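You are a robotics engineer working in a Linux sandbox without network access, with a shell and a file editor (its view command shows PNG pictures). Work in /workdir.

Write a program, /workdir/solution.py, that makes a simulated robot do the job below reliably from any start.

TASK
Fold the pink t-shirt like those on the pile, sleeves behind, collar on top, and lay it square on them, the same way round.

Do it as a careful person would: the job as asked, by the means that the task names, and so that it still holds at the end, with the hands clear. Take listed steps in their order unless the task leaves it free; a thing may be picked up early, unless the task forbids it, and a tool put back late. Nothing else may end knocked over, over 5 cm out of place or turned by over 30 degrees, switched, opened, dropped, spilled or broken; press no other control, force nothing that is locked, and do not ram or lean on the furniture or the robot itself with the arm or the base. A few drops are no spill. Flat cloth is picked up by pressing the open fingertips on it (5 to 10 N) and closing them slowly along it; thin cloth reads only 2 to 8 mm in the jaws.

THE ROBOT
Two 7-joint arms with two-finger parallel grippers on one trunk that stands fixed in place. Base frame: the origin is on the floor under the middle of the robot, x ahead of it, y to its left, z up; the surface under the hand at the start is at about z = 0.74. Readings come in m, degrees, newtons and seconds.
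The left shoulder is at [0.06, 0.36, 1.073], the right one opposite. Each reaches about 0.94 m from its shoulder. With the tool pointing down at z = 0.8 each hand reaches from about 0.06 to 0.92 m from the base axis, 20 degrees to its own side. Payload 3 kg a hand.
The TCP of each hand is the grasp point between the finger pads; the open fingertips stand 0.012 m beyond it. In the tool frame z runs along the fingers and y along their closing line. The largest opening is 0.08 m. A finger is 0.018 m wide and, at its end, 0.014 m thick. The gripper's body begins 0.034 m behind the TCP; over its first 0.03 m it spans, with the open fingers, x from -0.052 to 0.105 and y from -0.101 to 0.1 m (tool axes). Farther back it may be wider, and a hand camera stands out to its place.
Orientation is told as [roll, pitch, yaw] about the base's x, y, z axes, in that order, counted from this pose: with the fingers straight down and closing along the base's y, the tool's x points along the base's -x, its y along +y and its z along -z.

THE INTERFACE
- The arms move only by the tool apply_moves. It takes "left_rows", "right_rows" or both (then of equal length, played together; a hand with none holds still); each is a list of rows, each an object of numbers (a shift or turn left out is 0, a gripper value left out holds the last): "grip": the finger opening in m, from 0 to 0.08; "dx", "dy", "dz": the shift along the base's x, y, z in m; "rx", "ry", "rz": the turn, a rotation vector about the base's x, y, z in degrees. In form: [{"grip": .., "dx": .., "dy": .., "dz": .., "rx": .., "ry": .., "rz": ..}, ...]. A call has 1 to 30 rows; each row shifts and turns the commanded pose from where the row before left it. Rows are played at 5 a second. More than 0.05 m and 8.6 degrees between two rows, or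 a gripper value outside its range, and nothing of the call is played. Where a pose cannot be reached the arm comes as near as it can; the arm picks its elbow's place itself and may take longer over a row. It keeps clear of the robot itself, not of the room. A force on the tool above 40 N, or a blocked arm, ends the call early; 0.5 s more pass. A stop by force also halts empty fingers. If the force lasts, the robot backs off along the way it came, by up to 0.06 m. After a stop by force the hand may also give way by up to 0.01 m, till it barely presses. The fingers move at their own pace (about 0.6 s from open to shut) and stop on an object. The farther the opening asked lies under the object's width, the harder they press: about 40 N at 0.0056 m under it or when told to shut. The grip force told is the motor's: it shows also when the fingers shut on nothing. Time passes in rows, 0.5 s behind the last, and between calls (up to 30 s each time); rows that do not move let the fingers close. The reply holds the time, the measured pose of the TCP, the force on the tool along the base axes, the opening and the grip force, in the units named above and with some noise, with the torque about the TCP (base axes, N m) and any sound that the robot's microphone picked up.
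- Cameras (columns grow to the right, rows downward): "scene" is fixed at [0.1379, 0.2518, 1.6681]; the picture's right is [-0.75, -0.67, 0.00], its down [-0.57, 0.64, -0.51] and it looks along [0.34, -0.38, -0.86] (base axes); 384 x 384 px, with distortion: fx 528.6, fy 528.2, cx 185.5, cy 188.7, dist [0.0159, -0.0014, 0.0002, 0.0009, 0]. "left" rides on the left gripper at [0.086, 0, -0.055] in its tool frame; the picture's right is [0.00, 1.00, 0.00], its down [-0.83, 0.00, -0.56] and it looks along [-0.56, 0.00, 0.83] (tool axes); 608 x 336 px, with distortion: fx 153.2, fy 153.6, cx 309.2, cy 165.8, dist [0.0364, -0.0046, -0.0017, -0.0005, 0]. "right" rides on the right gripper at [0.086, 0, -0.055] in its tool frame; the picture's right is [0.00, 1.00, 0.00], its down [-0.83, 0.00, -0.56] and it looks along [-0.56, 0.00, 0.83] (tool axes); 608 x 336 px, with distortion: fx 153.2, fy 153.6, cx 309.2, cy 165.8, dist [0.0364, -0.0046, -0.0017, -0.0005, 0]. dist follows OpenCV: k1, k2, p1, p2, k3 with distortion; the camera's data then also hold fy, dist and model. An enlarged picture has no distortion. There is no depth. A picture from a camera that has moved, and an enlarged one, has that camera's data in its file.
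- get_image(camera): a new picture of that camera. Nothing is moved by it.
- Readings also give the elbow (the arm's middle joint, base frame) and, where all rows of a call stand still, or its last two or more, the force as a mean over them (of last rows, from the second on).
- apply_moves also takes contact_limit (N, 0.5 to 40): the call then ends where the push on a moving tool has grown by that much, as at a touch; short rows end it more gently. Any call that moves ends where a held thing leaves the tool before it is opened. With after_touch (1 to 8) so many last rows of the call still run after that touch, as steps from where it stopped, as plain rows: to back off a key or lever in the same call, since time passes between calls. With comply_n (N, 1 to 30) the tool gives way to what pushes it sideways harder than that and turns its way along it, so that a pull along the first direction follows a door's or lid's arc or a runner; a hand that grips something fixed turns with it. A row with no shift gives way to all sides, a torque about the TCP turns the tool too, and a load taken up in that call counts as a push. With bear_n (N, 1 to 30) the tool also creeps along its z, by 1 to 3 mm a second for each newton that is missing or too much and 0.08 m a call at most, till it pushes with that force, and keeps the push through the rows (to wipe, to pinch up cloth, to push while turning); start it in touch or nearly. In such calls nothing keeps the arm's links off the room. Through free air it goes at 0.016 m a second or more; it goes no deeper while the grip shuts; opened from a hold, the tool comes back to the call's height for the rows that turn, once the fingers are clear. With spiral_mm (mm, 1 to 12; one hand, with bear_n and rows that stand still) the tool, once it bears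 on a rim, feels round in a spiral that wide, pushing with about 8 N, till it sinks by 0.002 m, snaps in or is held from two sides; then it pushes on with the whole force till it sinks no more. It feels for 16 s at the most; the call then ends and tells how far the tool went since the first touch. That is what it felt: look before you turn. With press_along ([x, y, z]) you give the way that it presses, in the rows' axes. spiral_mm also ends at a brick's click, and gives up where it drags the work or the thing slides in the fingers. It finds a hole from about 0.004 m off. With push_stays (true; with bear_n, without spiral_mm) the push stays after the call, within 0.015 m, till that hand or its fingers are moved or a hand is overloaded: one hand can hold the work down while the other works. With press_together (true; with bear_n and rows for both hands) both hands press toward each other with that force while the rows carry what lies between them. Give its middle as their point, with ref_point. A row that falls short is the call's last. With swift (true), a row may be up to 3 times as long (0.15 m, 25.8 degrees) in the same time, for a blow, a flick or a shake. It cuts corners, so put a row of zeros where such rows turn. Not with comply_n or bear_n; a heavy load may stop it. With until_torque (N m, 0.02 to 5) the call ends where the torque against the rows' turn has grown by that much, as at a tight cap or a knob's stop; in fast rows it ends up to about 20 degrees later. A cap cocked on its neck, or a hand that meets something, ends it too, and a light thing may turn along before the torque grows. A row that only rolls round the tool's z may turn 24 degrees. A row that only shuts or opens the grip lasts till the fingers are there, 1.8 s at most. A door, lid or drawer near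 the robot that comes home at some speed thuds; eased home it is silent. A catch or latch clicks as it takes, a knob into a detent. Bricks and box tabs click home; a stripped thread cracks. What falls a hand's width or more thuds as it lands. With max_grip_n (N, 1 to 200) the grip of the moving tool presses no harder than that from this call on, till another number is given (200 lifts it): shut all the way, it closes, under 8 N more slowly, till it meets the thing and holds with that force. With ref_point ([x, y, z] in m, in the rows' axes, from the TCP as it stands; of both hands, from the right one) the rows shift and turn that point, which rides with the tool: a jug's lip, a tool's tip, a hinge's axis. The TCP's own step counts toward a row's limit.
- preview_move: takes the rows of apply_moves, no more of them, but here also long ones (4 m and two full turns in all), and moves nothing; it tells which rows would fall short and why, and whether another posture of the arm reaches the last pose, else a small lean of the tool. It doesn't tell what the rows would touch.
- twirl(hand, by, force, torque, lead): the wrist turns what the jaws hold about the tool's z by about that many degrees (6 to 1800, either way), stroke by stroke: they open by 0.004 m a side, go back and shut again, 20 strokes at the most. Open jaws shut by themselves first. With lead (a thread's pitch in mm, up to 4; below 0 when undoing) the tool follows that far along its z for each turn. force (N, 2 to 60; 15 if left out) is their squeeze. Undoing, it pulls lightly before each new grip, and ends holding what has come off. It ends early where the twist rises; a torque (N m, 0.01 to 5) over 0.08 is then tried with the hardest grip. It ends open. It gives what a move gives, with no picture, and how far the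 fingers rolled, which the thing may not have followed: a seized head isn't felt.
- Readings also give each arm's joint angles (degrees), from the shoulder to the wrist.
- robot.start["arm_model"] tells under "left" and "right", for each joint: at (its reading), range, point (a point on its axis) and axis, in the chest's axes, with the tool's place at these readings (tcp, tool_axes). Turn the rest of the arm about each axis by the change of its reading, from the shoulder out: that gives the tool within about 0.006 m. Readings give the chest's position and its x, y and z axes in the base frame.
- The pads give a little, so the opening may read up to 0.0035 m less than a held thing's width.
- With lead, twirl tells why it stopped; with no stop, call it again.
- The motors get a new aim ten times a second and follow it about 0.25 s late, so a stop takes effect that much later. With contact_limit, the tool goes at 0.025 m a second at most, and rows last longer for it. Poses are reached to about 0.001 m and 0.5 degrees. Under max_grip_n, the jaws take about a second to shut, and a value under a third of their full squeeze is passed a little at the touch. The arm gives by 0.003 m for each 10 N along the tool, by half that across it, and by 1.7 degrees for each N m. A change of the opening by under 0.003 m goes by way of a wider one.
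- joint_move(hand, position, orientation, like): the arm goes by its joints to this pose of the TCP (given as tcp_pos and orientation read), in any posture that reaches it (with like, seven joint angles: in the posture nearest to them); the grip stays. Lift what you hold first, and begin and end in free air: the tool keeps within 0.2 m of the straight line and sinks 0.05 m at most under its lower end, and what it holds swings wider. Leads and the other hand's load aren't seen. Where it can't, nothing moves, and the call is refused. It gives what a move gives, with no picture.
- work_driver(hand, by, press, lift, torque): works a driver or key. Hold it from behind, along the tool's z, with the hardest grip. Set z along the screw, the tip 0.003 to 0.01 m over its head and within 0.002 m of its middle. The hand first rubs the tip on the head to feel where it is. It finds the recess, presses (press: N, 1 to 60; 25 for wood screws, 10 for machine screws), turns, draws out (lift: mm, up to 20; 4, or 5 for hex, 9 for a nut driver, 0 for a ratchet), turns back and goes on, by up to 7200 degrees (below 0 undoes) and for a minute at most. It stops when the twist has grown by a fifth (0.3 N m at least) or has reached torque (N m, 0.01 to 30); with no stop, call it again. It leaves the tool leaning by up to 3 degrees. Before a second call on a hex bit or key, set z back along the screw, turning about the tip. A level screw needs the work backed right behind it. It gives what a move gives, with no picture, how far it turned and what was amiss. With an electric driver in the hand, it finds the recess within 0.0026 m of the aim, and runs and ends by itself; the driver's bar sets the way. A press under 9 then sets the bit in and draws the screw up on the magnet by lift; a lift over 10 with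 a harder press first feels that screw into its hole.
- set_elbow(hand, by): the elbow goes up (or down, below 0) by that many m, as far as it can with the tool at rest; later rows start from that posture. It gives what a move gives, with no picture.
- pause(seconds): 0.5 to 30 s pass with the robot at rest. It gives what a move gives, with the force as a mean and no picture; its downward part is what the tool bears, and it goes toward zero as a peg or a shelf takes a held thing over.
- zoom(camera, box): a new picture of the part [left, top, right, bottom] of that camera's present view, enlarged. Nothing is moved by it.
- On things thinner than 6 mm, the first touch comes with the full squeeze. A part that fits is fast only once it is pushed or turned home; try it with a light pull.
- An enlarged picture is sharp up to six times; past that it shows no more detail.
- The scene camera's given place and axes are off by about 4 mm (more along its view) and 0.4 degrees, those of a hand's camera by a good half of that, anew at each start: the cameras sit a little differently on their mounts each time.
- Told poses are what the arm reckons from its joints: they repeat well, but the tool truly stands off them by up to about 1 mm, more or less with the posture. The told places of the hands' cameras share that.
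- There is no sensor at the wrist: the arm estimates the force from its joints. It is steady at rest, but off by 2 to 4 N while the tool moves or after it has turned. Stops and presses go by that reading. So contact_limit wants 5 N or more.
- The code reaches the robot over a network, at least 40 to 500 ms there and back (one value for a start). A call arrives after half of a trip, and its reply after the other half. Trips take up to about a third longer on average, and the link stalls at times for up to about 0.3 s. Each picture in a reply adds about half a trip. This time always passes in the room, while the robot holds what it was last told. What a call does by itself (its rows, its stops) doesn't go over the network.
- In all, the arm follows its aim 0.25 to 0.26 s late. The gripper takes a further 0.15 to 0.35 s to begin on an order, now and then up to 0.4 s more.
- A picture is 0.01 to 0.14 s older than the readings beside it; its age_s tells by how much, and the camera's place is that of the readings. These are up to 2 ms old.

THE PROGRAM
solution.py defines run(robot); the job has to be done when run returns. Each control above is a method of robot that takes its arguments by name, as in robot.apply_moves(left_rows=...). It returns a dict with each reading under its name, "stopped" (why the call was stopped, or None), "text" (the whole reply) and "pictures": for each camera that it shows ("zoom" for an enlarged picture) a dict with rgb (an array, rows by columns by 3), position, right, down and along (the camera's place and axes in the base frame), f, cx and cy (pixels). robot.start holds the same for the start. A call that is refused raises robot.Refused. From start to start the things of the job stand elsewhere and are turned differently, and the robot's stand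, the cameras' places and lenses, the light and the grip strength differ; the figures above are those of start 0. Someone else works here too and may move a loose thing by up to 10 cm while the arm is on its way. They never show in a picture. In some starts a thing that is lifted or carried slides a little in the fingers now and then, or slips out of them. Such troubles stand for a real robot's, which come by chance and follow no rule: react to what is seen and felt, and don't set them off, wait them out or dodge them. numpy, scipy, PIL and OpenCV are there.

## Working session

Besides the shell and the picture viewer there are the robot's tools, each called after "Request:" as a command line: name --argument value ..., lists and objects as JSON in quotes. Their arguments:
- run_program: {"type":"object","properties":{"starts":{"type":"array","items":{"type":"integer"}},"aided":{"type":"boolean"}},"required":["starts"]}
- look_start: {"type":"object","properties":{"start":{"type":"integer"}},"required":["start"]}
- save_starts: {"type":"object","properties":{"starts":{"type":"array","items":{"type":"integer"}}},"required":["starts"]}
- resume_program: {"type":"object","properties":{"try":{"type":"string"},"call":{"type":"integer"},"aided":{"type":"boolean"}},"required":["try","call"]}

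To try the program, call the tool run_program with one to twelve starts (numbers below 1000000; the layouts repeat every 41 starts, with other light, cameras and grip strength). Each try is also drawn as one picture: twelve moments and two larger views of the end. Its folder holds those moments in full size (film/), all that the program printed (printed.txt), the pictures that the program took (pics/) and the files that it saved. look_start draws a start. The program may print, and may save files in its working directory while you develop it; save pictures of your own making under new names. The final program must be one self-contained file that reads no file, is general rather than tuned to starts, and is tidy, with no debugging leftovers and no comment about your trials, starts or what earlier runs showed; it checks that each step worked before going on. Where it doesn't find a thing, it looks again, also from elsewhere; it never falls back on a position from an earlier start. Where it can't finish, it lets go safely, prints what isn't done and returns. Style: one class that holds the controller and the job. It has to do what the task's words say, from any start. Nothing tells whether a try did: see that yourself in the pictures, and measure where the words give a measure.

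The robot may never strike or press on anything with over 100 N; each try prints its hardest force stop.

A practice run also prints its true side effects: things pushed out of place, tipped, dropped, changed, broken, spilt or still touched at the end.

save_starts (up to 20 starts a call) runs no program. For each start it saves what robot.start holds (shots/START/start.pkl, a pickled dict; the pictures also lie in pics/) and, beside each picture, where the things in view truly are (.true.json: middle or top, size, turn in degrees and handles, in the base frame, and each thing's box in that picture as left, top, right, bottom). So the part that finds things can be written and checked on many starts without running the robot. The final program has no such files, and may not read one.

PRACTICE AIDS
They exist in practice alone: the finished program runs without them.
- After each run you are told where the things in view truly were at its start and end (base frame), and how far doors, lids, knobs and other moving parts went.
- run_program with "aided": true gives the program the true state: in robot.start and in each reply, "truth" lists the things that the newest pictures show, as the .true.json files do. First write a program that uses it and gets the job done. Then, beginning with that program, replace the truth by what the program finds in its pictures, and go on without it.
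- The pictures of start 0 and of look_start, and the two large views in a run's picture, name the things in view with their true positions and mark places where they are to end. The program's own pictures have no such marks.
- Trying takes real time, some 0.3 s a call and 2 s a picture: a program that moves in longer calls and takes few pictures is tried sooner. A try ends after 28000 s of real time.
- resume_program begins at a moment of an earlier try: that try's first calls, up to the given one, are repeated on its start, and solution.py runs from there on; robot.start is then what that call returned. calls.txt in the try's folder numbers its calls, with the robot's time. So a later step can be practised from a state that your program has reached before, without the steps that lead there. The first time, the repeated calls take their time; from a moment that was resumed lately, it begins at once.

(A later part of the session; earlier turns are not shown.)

View /workdir/m.png

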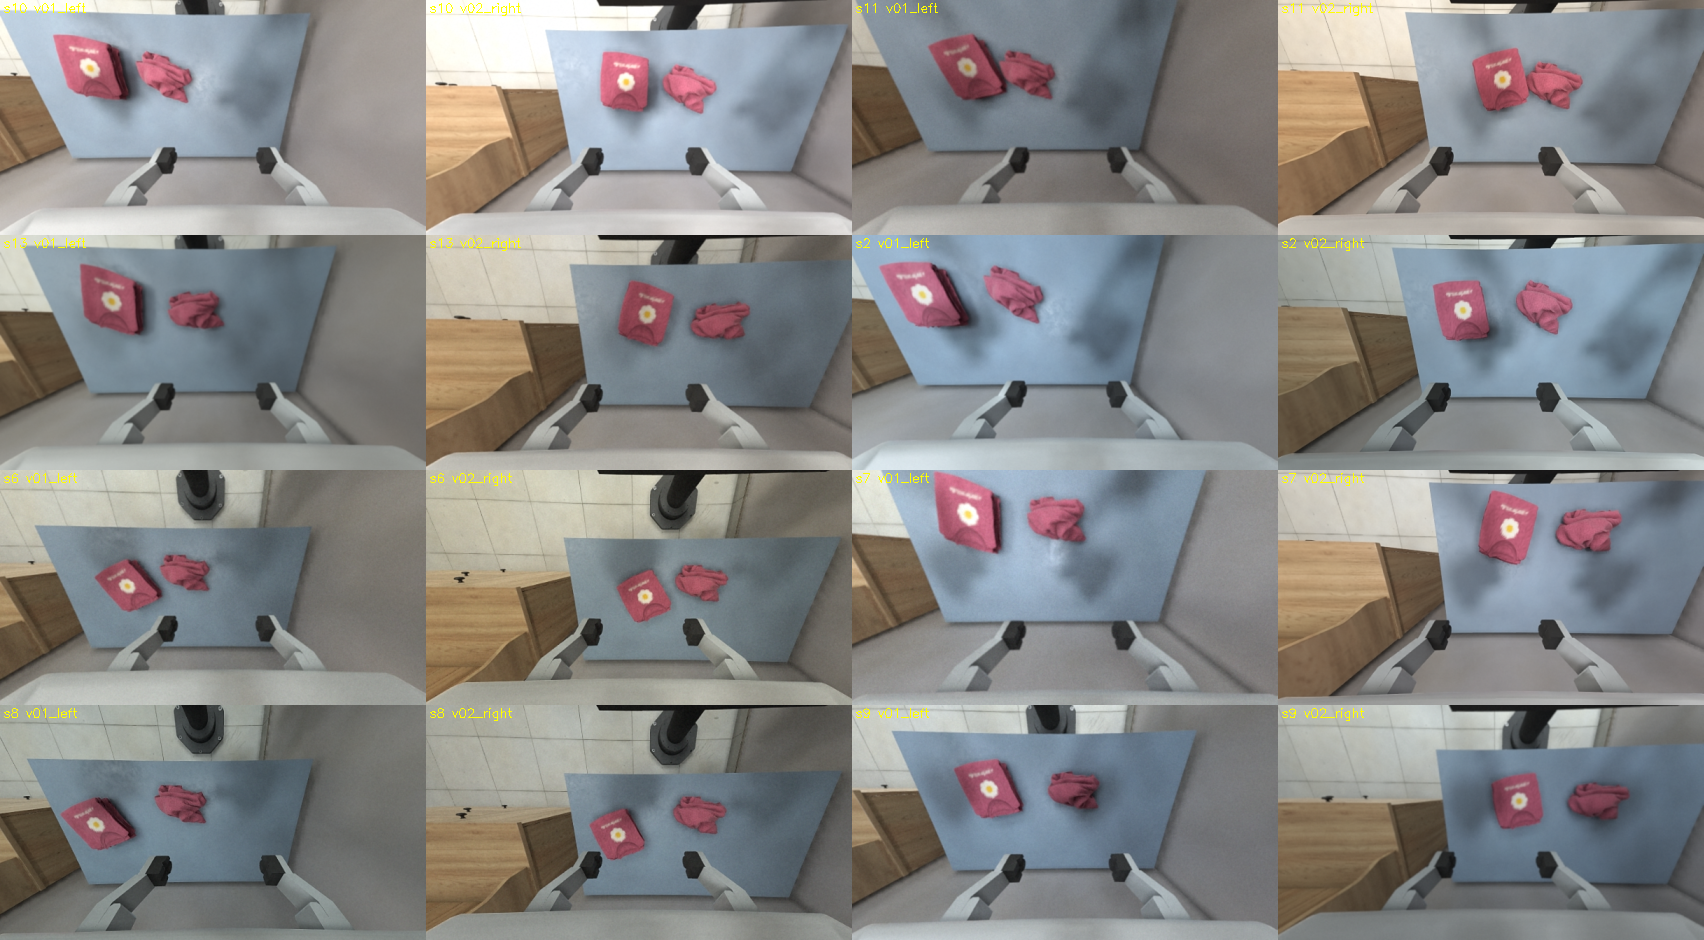

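```bash
cd /workdir; ls; ls dev runs; cat dev/base.py; cat dev/vis.py
```

```text
dev
m.png
pics
runs
shots
solution.py
start0
dev:
base.py
e1.py
e2.py
e3.py
e4.py
e5.py
e6.py
e7.py
e8.py
e9.py
mont.py
o.py
ortho0.py
vis.py

runs:
002_start0
003_start0
004_start1
004_start14
004_start19
004_start3
005_start3
006_start3
007_start3
008_start3
009_start3
010_start3
011_start3
012_start3
013_start3
014_start10
014_start11
014_start13
014_start2
014_start6
014_start7
014_start8
014_start9
import time, pickle
import numpy as np, cv2
from scipy.spatial.transform import Rotation as Rot, Slerp
R0 = np.diag([-1., 1., -1.])
HANDS = ('left', 'right')
def rpy(r=0, p=0, y=0): return Rot.from_euler('xyz', [r, p, y], degrees=True)
class Base:
    def __init__(s, robot):
        s.r = robot; s.st = robot.start; s.n = 0; s.t0 = time.time(); s.calls = 0
    def pos(s, h): return np.array(s.st[h + '_tcp_pos'], float)
    def rot(s, h): return rpy(*s.st[h + '_orientation'])
    def call(s, name, **k):
        o = getattr(s.r, name)(**k); s.calls += 1
        if 'left_tcp_pos' in o: s.st = o
        return o
    def log(s, *a):
        print(f"[{s.calls} t={s.st['t']:.1f} w={time.time()-s.t0:.0f}]", *a, file=open('log.txt', 'a'))
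    def state(s, tag=''):
        s.log(tag, *[f"{h[0]}:{np.round(s.st[h+'_tcp_pos'],3).tolist()} {[round(v) for v in s.st[h+'_orientation']]} q13={[round(v) for v in s.st[h+'_joint angles'][0:3:2]]} F{[round(v) for v in s.st[h+'_wrist_force']]} o={s.st[h+'_opening']} g={s.st[h+'_grip_force']}" for h in HANDS], s.st['stopped'])
    def truth(s, o=None):
        for t in ((o or s.st).get('truth') or []):
            if t['name'] == 'pink t-shirt': return t
    def tr(s, tag='', o=None):
        t = s.truth(o)
        if t: s.log(tag, 'OC', t['own_corners'], 'N', t['neck'], 'top', t['top_z'], 'open', t['lies_open'])
    def path(s, ways, speed=0.2, turn=40, **kw):
        """ways: list of {hand: (pos, rot, grip)}"""
        hands = [h for h in HANDS if any(h in w for w in ways)]
        cur = {h: (s.pos(h), s.rot(h)) for h in hands}
        rows = {h: [] for h in hands}
        for w in ways:
            d = {}; n = w.get('n', 1)
            for h in hands:
                p, r, g = (tuple(w.get(h, ())) + (None,) * 3)[:3]
                p = cur[h][0] if p is None else np.array(p, float); r = cur[h][1] if r is None else r
                d[h] = (p - cur[h][0], (r * cur[h][1].inv()).as_rotvec(degrees=True), g); cur[h] = (p, r)
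                n = max(n, int(np.ceil(np.linalg.norm(d[h][0]) / (w.get('speed', speed) / 5) - 1e-6)), int(np.ceil(np.linalg.norm(d[h][1]) / (turn / 5) - 1e-6)))
            for h in hands:
                row = dict(zip(('dx', 'dy', 'dz', 'rx', 'ry', 'rz'), map(float, np.r_[d[h][0], d[h][1]] / n)))
                if d[h][2] is not None: row['grip'] = float(d[h][2])
                rows[h] += [row] * n
        for i in range(0, len(rows[hands[0]]), 30):
            o = s.call('apply_moves', **{h + '_rows': rows[h][i:i + 30] for h in hands}, **kw)
            if o['stopped']: s.log('stopped', o['stopped']); assert 'blocked' not in o['stopped']; break
            extra = [l for l in o['text'].split('\n') if not l.startswith(('t:', 'left_', 'right_', 'chest', 'left joints', 'right joints', 'stops so'))]
            if extra: s.log('TEXT', extra)
        return o
    def go(s, h, p=None, r=None, g=None, **kw): return s.path([{h: (p, r, g)}], **kw)
    def save(s, p, tag):
        s.n += 1
        cv2.imwrite(f'v{s.n:02d}_{tag}.png', p['rgb'][..., ::-1]); pickle.dump(p, open(f'v{s.n:02d}_{tag}.pkl', 'wb'))
    def pic(s, c, tag=''):
        o = s.call('get_image', camera=c); p = o['pictures'][c]; p['truth'] = o.get('truth'); s.save(p, tag + c); return p
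    def zoom(s, c, box, tag=''):
        o = s.call('zoom', camera=c, box=box); p = o['pictures']['zoom']; p['truth'] = o.get('truth'); s.save(p, tag + 'z' + c); return p
RES = 0.002
GX, GY = np.meshgrid(np.arange(0.1, 1.2, RES), np.arange(-0.8, 0.8, RES), indexing='ij')
GXY = np.stack([GX, GY], -1)
def project(p, P):
    d = P - p['position']; z = d @ p['along']; ok = z > 0.02; z = np.maximum(z, 0.02)
    x = d @ p['right'] / z; y = d @ p['down'] / z
    k1, k2, p1, p2, k3 = p.get('dist', np.zeros(5)); r2 = x * x + y * y
    ok &= r2 < 5.2
    s = 1 + k1 * r2 + k2 * r2 * r2
    return (x*s+2*p1*x*y+p2*(r2+2*x*x))*p['f']+p['cx'], (y*s+p1*(r2+2*y*y)+2*p2*x*y)*p.get('fy', p['f'])+p['cy'], ok
def ortho(p, z=0.745):
    u, v, ok = project(p, np.dstack([GX, GY, GX * 0 + z])); h, w = p['rgb'].shape[:2]
    ok &= (u > 0) & (u < w - 1) & (v > 0) & (v < h - 1)
    im = cv2.remap(p['rgb'], u.astype('f4'), v.astype('f4'), cv2.INTER_LINEAR); im[~ok] = 0
    return im, ok
def pink(im):
    r, g, b = im.astype('f4').transpose(2, 0, 1)
    return (r > 1.3 * g + 4) & (b > 0.9 * g) & (r > b)
def unit(v): v = np.array(v, float); return v / np.linalg.norm(v)
SH = {'left': np.array([0.06, 0.36, 1.073]), 'right': np.array([0.06, -0.36, 1.073])}
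def lean(h, p, yaw):
    p = np.array(p, float); rad = unit((p - SH[h]) * [1, 1, 0]); ax = np.cross(rad, [0, 0, 1.])
    for t in np.radians(sorted(np.arange(-40, 91, 2), key=abs)):
        z = rad * np.sin(t) - np.array([0, 0, np.cos(t)]); o = rad * np.cos(t) + np.array([0, 0, np.sin(t)])
        if 0.25 < np.linalg.norm(p - 0.207 * z - 0.088 * o - SH[h]) < 0.69: break
    return Rot.from_rotvec(ax * t) * rpy(0, 0, yaw)

L, R = HANDS
class X(Base):
    ymin = -0.17
    def w(s, h, p, yaw, g=None): return (p, lean(h, p, yaw), g)
    def yaw(s, h, d):
        a = np.degrees(np.arctan2(d[1], d[0])); c = -45 if h == 'left' else 45
        return (a - c + 90) % 180 - 90 + c
    def pinch(s, pts, yaws, op=0.05, z=0.76, n=6):
        s.path([{h: s.w(h, [*pts[h], z + 0.07], yaws[h], op) for h in pts}, {h: s.w(h, [*pts[h], z], yaws[h]) for h in pts} | {'speed': 0.12}], speed=0.24)
        s.state('over')
        s.call('apply_moves', **{h + '_rows': [{}, {'grip': 0}] for h in pts}, bear_n=n); s.state('shut'); s.tr()
    def two(s, ways, yaws, **k):
        return s.path([{L: s.w(L, a, yaws[L]), R: s.w(R, b, yaws[R])} for a, b in ways], **k)
    def free(s, at, tag, op=0.04):
        s.path([{L: (None, None, op), R: (None, None, op)}])
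        s.path([{h: (s.pos(h) + [0, 0, 0.08],) for h in HANDS}, {L: ([at[0] + 0.06, at[1], 1.22], rpy(0, 18, 0), 0.08), R: ([0.45, -0.3, 1.2], rpy(0, 18, 0), 0.08)}], speed=0.24)
        p = s.zoom(L, [120, 0, 498, 207], tag); s.tr(tag, p); return p
def dirv(a): return np.array([np.cos(np.radians(a)), np.sin(np.radians(a))])
def ang(v): return np.degrees(np.arctan2(v[1], v[0]))
def wrist(h, p, r):
    z = r.apply([0, 0, -1.]); d = np.array(p) - 0.207 * z - SH[h]; a = d @ z
    return np.hypot(a, np.linalg.norm(d - a * z) - 0.088)
def lean2(h, p, r):
    ax = np.cross(unit((p - SH[h]) * [1, 1, 0]), [0, 0, 1.])
    for t in np.radians(sorted(np.arange(-40, 91, 2), key=abs)):
        q = Rot.from_rotvec(ax * t) * r
        if 0.25 < wrist(h, p, q) < 0.695: return q
    raise ValueError(f'reach {h} {p}')
class Y(X):
    def bar(s, c, z, a, span, roll=0, g=None, **k):
        """both hands on a line at angle a; roll>0 points the fingers toward a+90 (the near side)"""
        e = dirv(a); w = dict(k)
        for h, sg, yaw in ((L, 1, a - 180), (R, -1, a)):
            p = np.r_[np.array(c) + sg * span / 2 * e, z]
            w[h] = (p, lean2(h, p, Rot.from_rotvec(np.r_[e, 0] * np.radians(roll)) * rpy(0, 0, yaw)), g)
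        return w
    def tension(s, a):
        return (np.array(s.st['right_wrist_force'][:2]) - s.st['left_wrist_force'][:2]) @ dirv(a)
    def look(s, at, tag):
        s.path([{h: (s.pos(h) + [0, 0, 0.06],) for h in HANDS}, {L: ([at[0] + 0.06, at[1], 1.22], rpy(0, 18, 0), 0.08), R: ([0.45, -0.25, 1.15], rpy(0, 0, 60), 0.08)}], speed=0.24)
        p = s.zoom(L, [120, 0, 498, 207], tag); s.tr(tag, p); return p
```

```bash
cd /workdir; cat dev/mont.py dev/o.py; for i in 1 2 3 4 5 6 7 8 9; do echo "#### e$i"; cat dev/e$i.py; done
```

```text
import sys,glob,cv2,numpy as np,os
# usage: mont.py cols scale files...
cols=int(sys.argv[1]); sc=float(sys.argv[2]); fs=sys.argv[3:]
ims=[cv2.imread(f) for f in fs]
ims=[cv2.resize(i,None,fx=sc,fy=sc,interpolation=cv2.INTER_AREA if sc<1 else cv2.INTER_CUBIC) for i in ims]
h=max(i.shape[0] for i in ims); w=max(i.shape[1] for i in ims)
W=np.zeros((h*((len(ims)+cols-1)//cols),w*cols,3),np.uint8)
for k,(i,f) in enumerate(zip(ims,fs)):
    d=os.path.basename(os.path.dirname(f))
    cv2.putText(i,d.split('_')[-1].replace('start','s')+' '+os.path.basename(f)[:-4],(3,12),0,0.42,(0,255,255),1)
    W[k//cols*h:k//cols*h+i.shape[0],k%cols*w:k%cols*w+i.shape[1]]=i
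cv2.imwrite('/workdir/m.png',W); print(W.shape)
import sys,pickle,numpy as np,cv2
exec(open('/workdir/dev/base.py').read()); exec(open('/workdir/dev/vis.py').read())
x0,x1,y0,y1,res=map(float,sys.argv[1:6]); ims=[]
for f in sys.argv[6:]:
    z=0.745
    if '@' in f: f,z=f.split('@'); z=float(z)
    p=pickle.load(open(f,'rb')); X_,Y_=np.meshgrid(np.arange(x1,x0,-res),np.arange(y1,y0,-res),indexing='ij')
    u,v,ok=project(p,np.dstack([X_,Y_,X_*0+z])); im=cv2.remap(p['rgb'],u.astype('f4'),v.astype('f4'),cv2.INTER_CUBIC)[...,::-1].copy()
    for x in np.arange(0,1.2,.05):
        for y in np.arange(-.8,.8,.05):
            cv2.drawMarker(im,(round((y1-y)/res),round((x1-x)/res)),(0,255,255),0,5 if round(x*20)%2+round(y*20)%2==0 else 1)
    for x in np.arange(0,1.2,.1): cv2.putText(im,f'{x:.1f}',(0,round((x1-x)/res)),0,.4,(0,255,255))
    for y in np.arange(-.8,.8,.1): cv2.putText(im,f'{y:.1f}',(round((y1-y)/res),10),0,.4,(0,255,255))
    cv2.putText(im,f.split('/')[-1][:-4],(30,im.shape[0]-5),0,.4,(255,255,255))
    ims.append(im)
c=min(len(ims),max(1,1900//ims[0].shape[1]))
while len(ims)%c: ims.append(ims[0]*0)
cv2.imwrite('/workdir/m.png',np.vstack([np.hstack(ims[i:i+c]) for i in range(0,len(ims),c)]))
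#### e1
def run(robot):
    b = Base(robot); print(robot.start.get('truth'))
    o = b.path([{'left': ([0.5, 0.15, 1.1], rpy(0, 30, 0)), 'right': ([0.5, -0.3, 1.1], rpy(0, 30, 0))}])
    print(o['text'], list(o), list(o['pictures'])); b.state()
    b.pic('left'); b.log('pic'); b.pic('right'); b.log('pic')
    p = b.zoom('left', [200, 80, 360, 240]); print({k: (v if k != 'rgb' else v.shape) for k, v in p.items()}); b.log('zoom')
    p = b.zoom('right', [240, 60, 420, 240]); b.log('zoom')
    p = b.zoom('left', [0, 0, 608, 336]); print({k: (v if k != 'rgb' else v.shape) for k, v in p.items()}); b.log('zoom')
    b.path([{'left': ([0.565, 0.2, 0.8], rpy(0, 0, 0), 0.05), 'right': ([0.5, -0.3, 1.15], rpy(0, -40, 90))}]); b.state()
    b.go('left', [0.565, 0.2, 0.74], contact_limit=6); b.state()
    o = b.call('apply_moves', left_rows=[{'grip': g} for g in (0.04, 0.03, 0.02, 0.01, 0, 0)], bear_n=7); b.state(); print(o['text'])
    b.go('left', [0.55, 0.15, 1.0]); b.state()
    b.go('left', [0.55, 0.15, 1.45]); b.state(); print(b.truth())
    b.pic('right'); b.pic('scene'); b.pic('left')
    b.zoom('right', [150, 0, 470, 320]); b.log()
#### e2
class E(Base):
    def w(s, h, p, yaw, g=None): return (p, lean(h, p, yaw), g)
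    def view(s, h, tag):
        p = s.zoom(h, [100, 0, 508, 224], tag); im, ok = ortho(p); m = pink(im) & (GY > s.ymin)
        n, lab, st, _ = cv2.connectedComponentsWithStats(m.astype('u1')); m = lab == 1 + np.argmax(st[1:, 4])
        s.log(tag, s.truth(p)); return GXY[m]
    def yaw(s, h, d):
        a = np.degrees(np.arctan2(d[1], d[0])); c = -20 if h == 'left' else 20
        return (a - c + 90) % 180 - 90 + c
    def pinch(s, h, xy, yaw, op=0.05):
        s.path([{h: s.w(h, [*xy, 0.86], yaw, op)}, {h: s.w(h, [*xy, 0.775], yaw)}], speed=0.24)
        s.go(h, [*xy, 0.745], contact_limit=7); s.state('touch')
        v = s.var
        if v == 0: s.call('apply_moves', **{h + '_rows': [{'grip': 0}]}, bear_n=7)
        elif v == 1: s.call('apply_moves', **{h + '_rows': [{'grip': 0}]})
        else: s.call('apply_moves', **{h + '_rows': [{'grip': float(g), 'dz': -0.0002} for g in np.linspace(op, 0, 7)[1:]] + [{}]})
        s.state('shut')
    def job(s):
        t = s.truth(); s.var = {0.474: 0, 0.455: 1, 0.48: 2, 0.445: 3}[t['centre'][0]]; s.ymin = -0.17
        L, R = HANDS
        s.path([{L: ([0.55, 0.2, 1.2], rpy(0, 18, 0)), R: ([0.55, -0.15, 1.2], rpy(0, 18, 0))}])
        P = s.view(L, 'heap'); c = P.mean(0); tip = P[np.argmax(np.linalg.norm(P - c, axis=1))]
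        d = unit(tip - P[np.linalg.norm(P - tip, axis=1) < 0.05].mean(0)); yaw = s.yaw(L, d)
        s.pinch(L, tip - 0.018 * d, yaw)
        s.path([{L: s.w(L, [0.5, 0.12, 1.42], -90)}], speed=0.24); s.state('up'); s.pic(R, 'hang1'); s.log(s.truth())
        s.path([{L: s.w(L, [0.5, 0.0, 1.27], -90)}, {L: s.w(L, [0.5, 0.33, 0.95], -90)}])
        P = s.view(R, 'trail1'); c = s.pos(L)[:2]; P = P[P[:, 1] < c[1]]; tip = P[np.argmax(np.linalg.norm(P - c, axis=1))]
        d = unit(tip - P[np.linalg.norm(P - tip, axis=1) < 0.05].mean(0)); yaw = s.yaw(R, d)
        s.pinch(R, tip - 0.015 * d, yaw)
        s.go(L, g=0.08)
        s.path([{L: ([0.5, 0.42, 1.2], rpy(0, 18, 0)), R: s.w(R, [0.5, 0.12, 1.42], 60)}], speed=0.24); s.state('up'); s.pic(L, 'hang2'); s.log(s.truth())
        s.path([{R: s.w(R, [0.5, 0.2, 1.40], 60)}, {R: s.w(R, [0.5, -0.1, 1.1], 90)}])
        P = s.view(L, 'trail2'); c = s.pos(R)[:2]; P = P[P[:, 1] > c[1]]; tip = P[np.argmax(np.linalg.norm(P - c, axis=1))]
        d = unit(tip - P[np.linalg.norm(P - tip, axis=1) < 0.05].mean(0)); yaw = s.yaw(L, d)
        s.pinch(L, tip - 0.015 * d, yaw)
        s.path([{L: s.w(L, [0.62, 0.38, 1.2], -90), R: s.w(R, [0.62, -0.1, 1.2], 90)}]); s.state('both'); s.log(s.truth())
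        f0 = s.st['left_wrist_force'][1] - s.st['right_wrist_force'][1]; yl, yr = 0.38, -0.1
        for k in range(8):
            yl += 0.01; yr -= 0.01
            s.path([{L: s.w(L, [0.62, yl, 1.2], -90), R: s.w(R, [0.62, yr, 1.2], 90)}]); s.state(f'span {yl-yr:.3f}'); s.log(s.truth())
            if s.st['right_wrist_force'][1] - s.st['left_wrist_force'][1] > 12: break
        s.pic(L, 'span'); s.pic(R, 'span'); s.pic('scene')
        s.path([{L: s.w(L, [0.66, yl, 1.14], -90), R: s.w(R, [0.66, yr, 1.14], 90)}, {L: s.w(L, [0.33, yl, 0.8], -90), R: s.w(R, [0.33, yr, 0.8], 90)}, {L: s.w(L, [0.3, yl, 0.77], -90), R: s.w(R, [0.3, yr, 0.77], 90)}])
        s.path([{L: (None, None, 0.05), R: (None, None, 0.05)}])
        s.path([{L: ([0.3, yl, 0.9],), R: ([0.3, yr, 0.9],)}, {L: ([0.55, 0.2, 1.22], rpy(0, 18, 0), 0.08), R: ([0.45, -0.25, 1.2], rpy(0, 18, 0), 0.08)}], speed=0.24)
        s.view(L, 'diag')
def run(robot): E(robot).job()
#### e3
def run(robot):
    s = X(robot); s.pic('scene'); s.st = robot.pause(seconds=0.5); s.state(); s.tr()
    s.path([{L: ([0.4, 0.42, 0.86],), R: ([0.36, -0.13, 0.88],)}])
    oc = np.array(s.truth()['own_corners'])[:, :2]
    a = oc[2] + [0.022, -0.016]; b = oc[3] + [-0.002, 0.025]
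    s.pinch({L: a, R: b}, {L: -20, R: 75}, z=0.756); Y = {L: -90, R: 90}
    s.two([([0.42, 0.38, 0.95], [0.52, 0.0, 0.95]), ([0.55, 0.35, 1.15], [0.55, -0.05, 1.15]), ([0.74, 0.35, 1.25], [0.74, -0.05, 1.25])], Y); s.state('up'); s.tr()
    yl, yr = 0.35, -0.05
    for k in range(8):
        yl += 0.01; yr -= 0.01
        s.two([([0.74, yl, 1.25], [0.74, yr, 1.25])], Y); s.state(f'span {yl-yr:.3f}'); s.tr()
        if s.st['right_wrist_force'][1] - s.st['left_wrist_force'][1] > 7: break
    yl -= 0.01; yr += 0.01
    s.two([([x, yl, z], [x, yr, z]) for x, z in [(0.84, 1.2), (0.78, 1.1), (0.42, 0.8), (0.35, 0.765)]], Y)
    s.free([0.55, 0.15], 'flat')
    s.zoom(L, [210, 0, 410, 110], 'a'); s.zoom(L, [210, 90, 410, 200], 'b')
#### e4
def run(robot):
    s = X(robot); s.st = robot.pause(seconds=0.5); s.state(); s.tr()
    oc = np.array([[0.667, 0.011], [0.643, 0.342]])
    a = oc[1] + [-0.014, -0.02]; b = oc[0] + [-0.016, 0.02]; Y = {L: -90, R: 90}
    s.pinch({L: a, R: b}, {L: -86, R: 94}, z=0.756, op=0.035)
    yl, yr = 0.30, 0.004
    s.two([([x, yl, z], [x, yr, z]) for x, z in [(0.64, 0.85), (0.64, 1.15), (0.78, 1.28)]], Y); s.state('up'); s.tr()
    s.two([([x, yl, z], [x, yr, z]) for x, z in [(0.86, 1.25), (0.8, 1.14), (0.42, 0.8), (0.35, 0.762)]], Y); s.state('laid')
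    s.free([0.57, 0.15], 'flat')
    s.zoom(L, [210, 0, 410, 110], 'a'); s.zoom(L, [210, 90, 410, 200], 'b')
#### e5
def run(robot):
    s = Y(robot); s.st = robot.pause(seconds=0.5)
    s.path([{L: ([0.4, 0.42, 0.86],), R: ([0.36, -0.13, 0.88],)}])
    s.call('joint_move', hand=L, position=[0.5, 0.25, 0.95], orientation=[0, 0, -90], like=[12, 0, 0, 140, 0, 40, -78]); s.log(s.st['left_joint angles'])
    s.pinch({L: [0.496, 0.066], R: [0.282, -0.005]}, {L: -110, R: 90}, z=0.756, op=0.04)
    a = 75; sp = 0.29
    s.path([s.bar([0.4, 0.05], 0.9, 45, 0.26), s.bar([0.42, 0.1], 1.15, a, sp), s.bar([0.42, 0.1], 1.28, a, sp)]); s.state('up'); s.tr()
    for k in range(6):
        sp += 0.015; s.path([s.bar([0.42, 0.1], 1.28, a, sp)]); s.log(sp, s.tension(a)); s.tr()
        if s.tension(a) > 6: break
    sp -= 0.015; n = dirv(a - 90); end = np.array([0.76, 0.05])
    s.path([s.bar(end - d * n, z, a, sp, r) for d, z, r in [(0.43, 1.24, 0), (0.39, 1.15, 0), (0.1, 0.82, 15), (0.04, 0.775, 25), (0, 0.765, 25)]]); s.state('laid')
    s.path([s.bar(end, 0.765, a, sp, 25, 0.016), s.bar(end + 0.03 * n, 0.767, a, sp, 25, speed=0.08)]); s.state('rel')
    s.look([0.52, 0.15], 'flat')
#### e6
def run(robot):
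    s = Y(robot)
    def el(tag): s.log(tag, 'L', s.st['left_elbow'], [round(q) for q in s.st['left_joint angles']], 'R', s.st['right_elbow'], [round(q) for q in s.st['right_joint angles']])
    el('start')
    o = s.call('set_elbow', hand='left', by=0.3); el('set'); s.log(o['text'][-300:])
    s.path([{L: ([0.45, 0.36, 0.9],), R: ([0.4, -0.13, 0.9],)}]); el('out')
    o = s.call('set_elbow', hand='left', by=0.3); el('set')
    o = s.call('set_elbow', hand='right', by=0.3); el('set')
    for c, z, a, sp, r in [([0.5, 0.1], 0.9, 90, 0.35, 0), ([0.42, 0.1], 1.28, 90, 0.35, 0), ([0.72, 0.06], 0.87, 80, 0.35, 25), ([0.55, 0.1], 0.9, 50, 0.4, 0), ([0.55, 0.1], 0.9, 150, 0.4, 0), ([0.55, 0.1], 0.9, 150, 0.19, 0),([0.55, 0.1], 0.9, 60, 0.19, 0),
            ([0.8, 0.1], 1.28, 90, 0.35, 0), ([0.4, 0.15], 0.87, 90, 0.35, -25), ([0.6, -0.35], 1.1, 90, 0.19, 0), ([0.35, -0.35], 0.9, 90, 0.19, -25), ([0.5, 0.1], 0.9, 90, 0.35, 0)]:
        s.path([s.bar(c, z, a, sp, r)]); el((c, z, a, sp, r))
    for c in ([0.45, 0.0], [0.45, 0.15], [0.6, 0.0], [0.6, 0.15]):
      for sp in (0.19, 0.3, 0.42):
        s.path([s.bar(c, 0.9, 100, sp)]); res = []
        for sg in (-1, 1):
            rows = {L: [], R: []}; prev = s.bar(c, 0.9, 100, sp)
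            for k in range(1, 13):
                w = s.bar(c, 0.9, 100 + sg * 10 * k, sp)
                for h in HANDS: rows[h].append(dict(zip(('dx', 'dy', 'dz', 'rx', 'ry', 'rz'), map(float, np.r_[w[h][0] - prev[h][0], (w[h][1] * prev[h][1].inv()).as_rotvec(degrees=True)]))))
                prev = w
            o = robot.preview_move(left_rows=rows[L], right_rows=rows[R]); s.log(c, sp, sg, o['text'][:230].replace('\n', '|'))
    s.log(list(o))
#### e7
def run(robot):
    s = Y(robot)
    s.path([s.bar([0.55, 0.15], 1.0, 40, 0.35)])
    s.pinch({L: [0.697, 0.278], R: [0.402, 0.287]}, {L: -200, R: 25}, z=0.756, op=0.035)
    a = 60; sp = 0.295
    n = dirv(a - 90); end = np.array([0.74, 0.03])
    s.path([s.bar([0.55, 0.25], 0.9, 5, sp), s.bar([0.5, 0.15], 1.15, a, sp), s.bar(end - 0.36 * n, 1.24, a, sp)]); s.state('up'); s.tr()
    s.path([s.bar(end - d * n, z, a, sp, r) for d, z, r in [(0.40, 1.2, 0), (0.37, 1.12, 0), (0.1, 0.82, 15), (0.04, 0.775, 25), (0, 0.765, 25)]]); s.state('laid')
    s.path([s.bar(end, 0.765, a, sp, 25, 0.016), s.bar(end + 0.025 * n, 0.77, a, sp, 25, speed=0.08)]); s.state('rel')
    s.look([0.52, 0.15], 'flat')
#### e8
def run(robot):
    s = Y(robot)
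    o = np.array([0.307, 0.150]); u = dirv(3); v = dirv(93)
    P = lambda a, t: o + a * u + t * v
    s.pinch({R: [0.645, -0.012]}, {R: 90}, z=0.756, op=0.04)
    s.path([{R: ([0.64, -0.03, 0.77],)}, {R: ([0.635, -0.075, 0.762],)}], speed=0.1); s.go(R, g=0.02)
    s.look([0.55, 0.15], 'tug')
    for sg in (1, -1):
        s.path([s.bar([0.5, 0.15 + sg * 0.1], 1.0, 30, 0.33)])
        g = {L: (0.335, 0.225), R: (0.045, 0.157)}; yaws = {L: -177, R: 3}
        s.pinch({h: P(g[h][0], sg * g[h][1]) for h in HANDS}, yaws, z=0.757, op=0.035)
        ways = []
        for th in np.radians([30, 60, 90, 120, 150, 180]):
            ways.append({h: s.w(h, [*P(g[h][0], sg * (0.1075 + (g[h][1] - 0.1075) * np.cos(th) + 0.012 * th / np.pi)), 0.755 + 0.012 * th / np.pi + 0.7 * (g[h][1] - 0.1075) * np.sin(th)], yaws[h]) for h in HANDS})
        s.path(ways, speed=0.15); s.state('folded')
        s.path([{h: (None, None, 0.016) for h in HANDS}, {h: (s.pos(h) + [*(-sg * 0.02 * v), 0.012],) for h in HANDS}])
        s.path([{h: (s.pos(h) + [0, 0, 0.06],) for h in HANDS}, s.bar([0.5, 0.15 + sg * 0.1], 1.0, 40, 0.38)])
        s.look([0.55, 0.15], 'side')
    s.pinch({L: P(0.016, 0.085), R: P(0.016, -0.085)}, {L: -87, R: 93}, z=0.762, op=0.045)
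    ways = [s.bar(P(0.24 - 0.222 * np.cos(th) - 0.015 * th / np.pi, 0), 0.757 + 0.018 * th / np.pi + 0.13 * np.sin(th), 93, 0.172) for th in np.radians(np.arange(20, 181, 20))]
    s.path(ways, speed=0.18); s.state('half')
    s.path([{h: (None, None, 0.02) for h in HANDS}, {h: (s.pos(h) + [*(0.025 * u), 0.01],) for h in HANDS}])
    s.look([0.6, 0.15], 'half')
    s.zoom(L, [220, 70, 400, 170], 'close')
#### e9
def run(robot):
    s = Y(robot)
    s.path([{L: ([0.6, 0.15, 1.22], rpy(0, 16, 0)), R: ([0.58, -0.3, 1.2], rpy(0, 20, 0))}], speed=0.24); s.state()
    s.pic(L); s.pic(R); s.zoom(L, [120, 0, 498, 207]); s.zoom(R, [120, 0, 498, 207])
    s.path([{L: ([0.55, 0.37, 0.9], rpy(0, 0, 0), 0.03)}, {L: ([0.55, 0.37, 0.765],)}], speed=0.24)
    for k in range(3):
        s.call('apply_moves', left_rows=[{}] * 3, bear_n=4); s.log(s.st['left_tcp_pos'], s.st['left_mean force'], s.st['text'].split('chest axes')[1][50:])
    s.call('apply_moves', left_rows=[{'dz': 0.002}]); s.log(s.st['left_tcp_pos'], s.st['left_wrist_force'])
    s.call('apply_moves', left_rows=[{'dz': 0.02}]); s.log(s.st['left_tcp_pos'], s.st['left_wrist_force'])
```

```bash
cd /workdir; ls runs/013_start3 runs/004_start1 runs/014_start2; python3 dev/mont.py 3 1 runs/004_start1/v0[1-9]*.png runs/005_start3/v02*.png runs/007_start3/v02*.png runs/012_start3/v01*.png
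```

```text
runs/004_start1:
calls.txt
film
film.png
pics
printed.txt
solution.py
v01_heapzleft.pkl
v01_heapzleft.png
v02_hang1right.pkl
v02_hang1right.png
v03_trail1zright.pkl
v03_trail1zright.png
v04_hang2left.pkl
v04_hang2left.png
v05_trail2zleft.pkl
v05_trail2zleft.png
v06_spanleft.pkl
v06_spanleft.png
v07_spanright.pkl
v07_spanright.png
v08_scene.pkl
v08_scene.png
v09_diagzleft.pkl
v09_diagzleft.png

runs/013_start3:
calls.txt
film
film.png
log.txt
pics
printed.txt
solution.py
v01_tugzleft.pkl
v01_tugzleft.png
v02_sidezleft.pkl
v02_sidezleft.png
v03_sidezleft.pkl
v03_sidezleft.png
v04_halfzleft.pkl
v04_halfzleft.png
v05_closezleft.pkl
v05_closezleft.png

runs/014_start2:
calls.txt
film
film.png
log.txt
pics
printed.txt
solution.py
v01_left.pkl
v01_left.png
v02_right.pkl
v02_right.png
v03_zleft.pkl
v03_zleft.png
v04_zright.pkl
v04_zright.png
(1536, 1824, 3)
```

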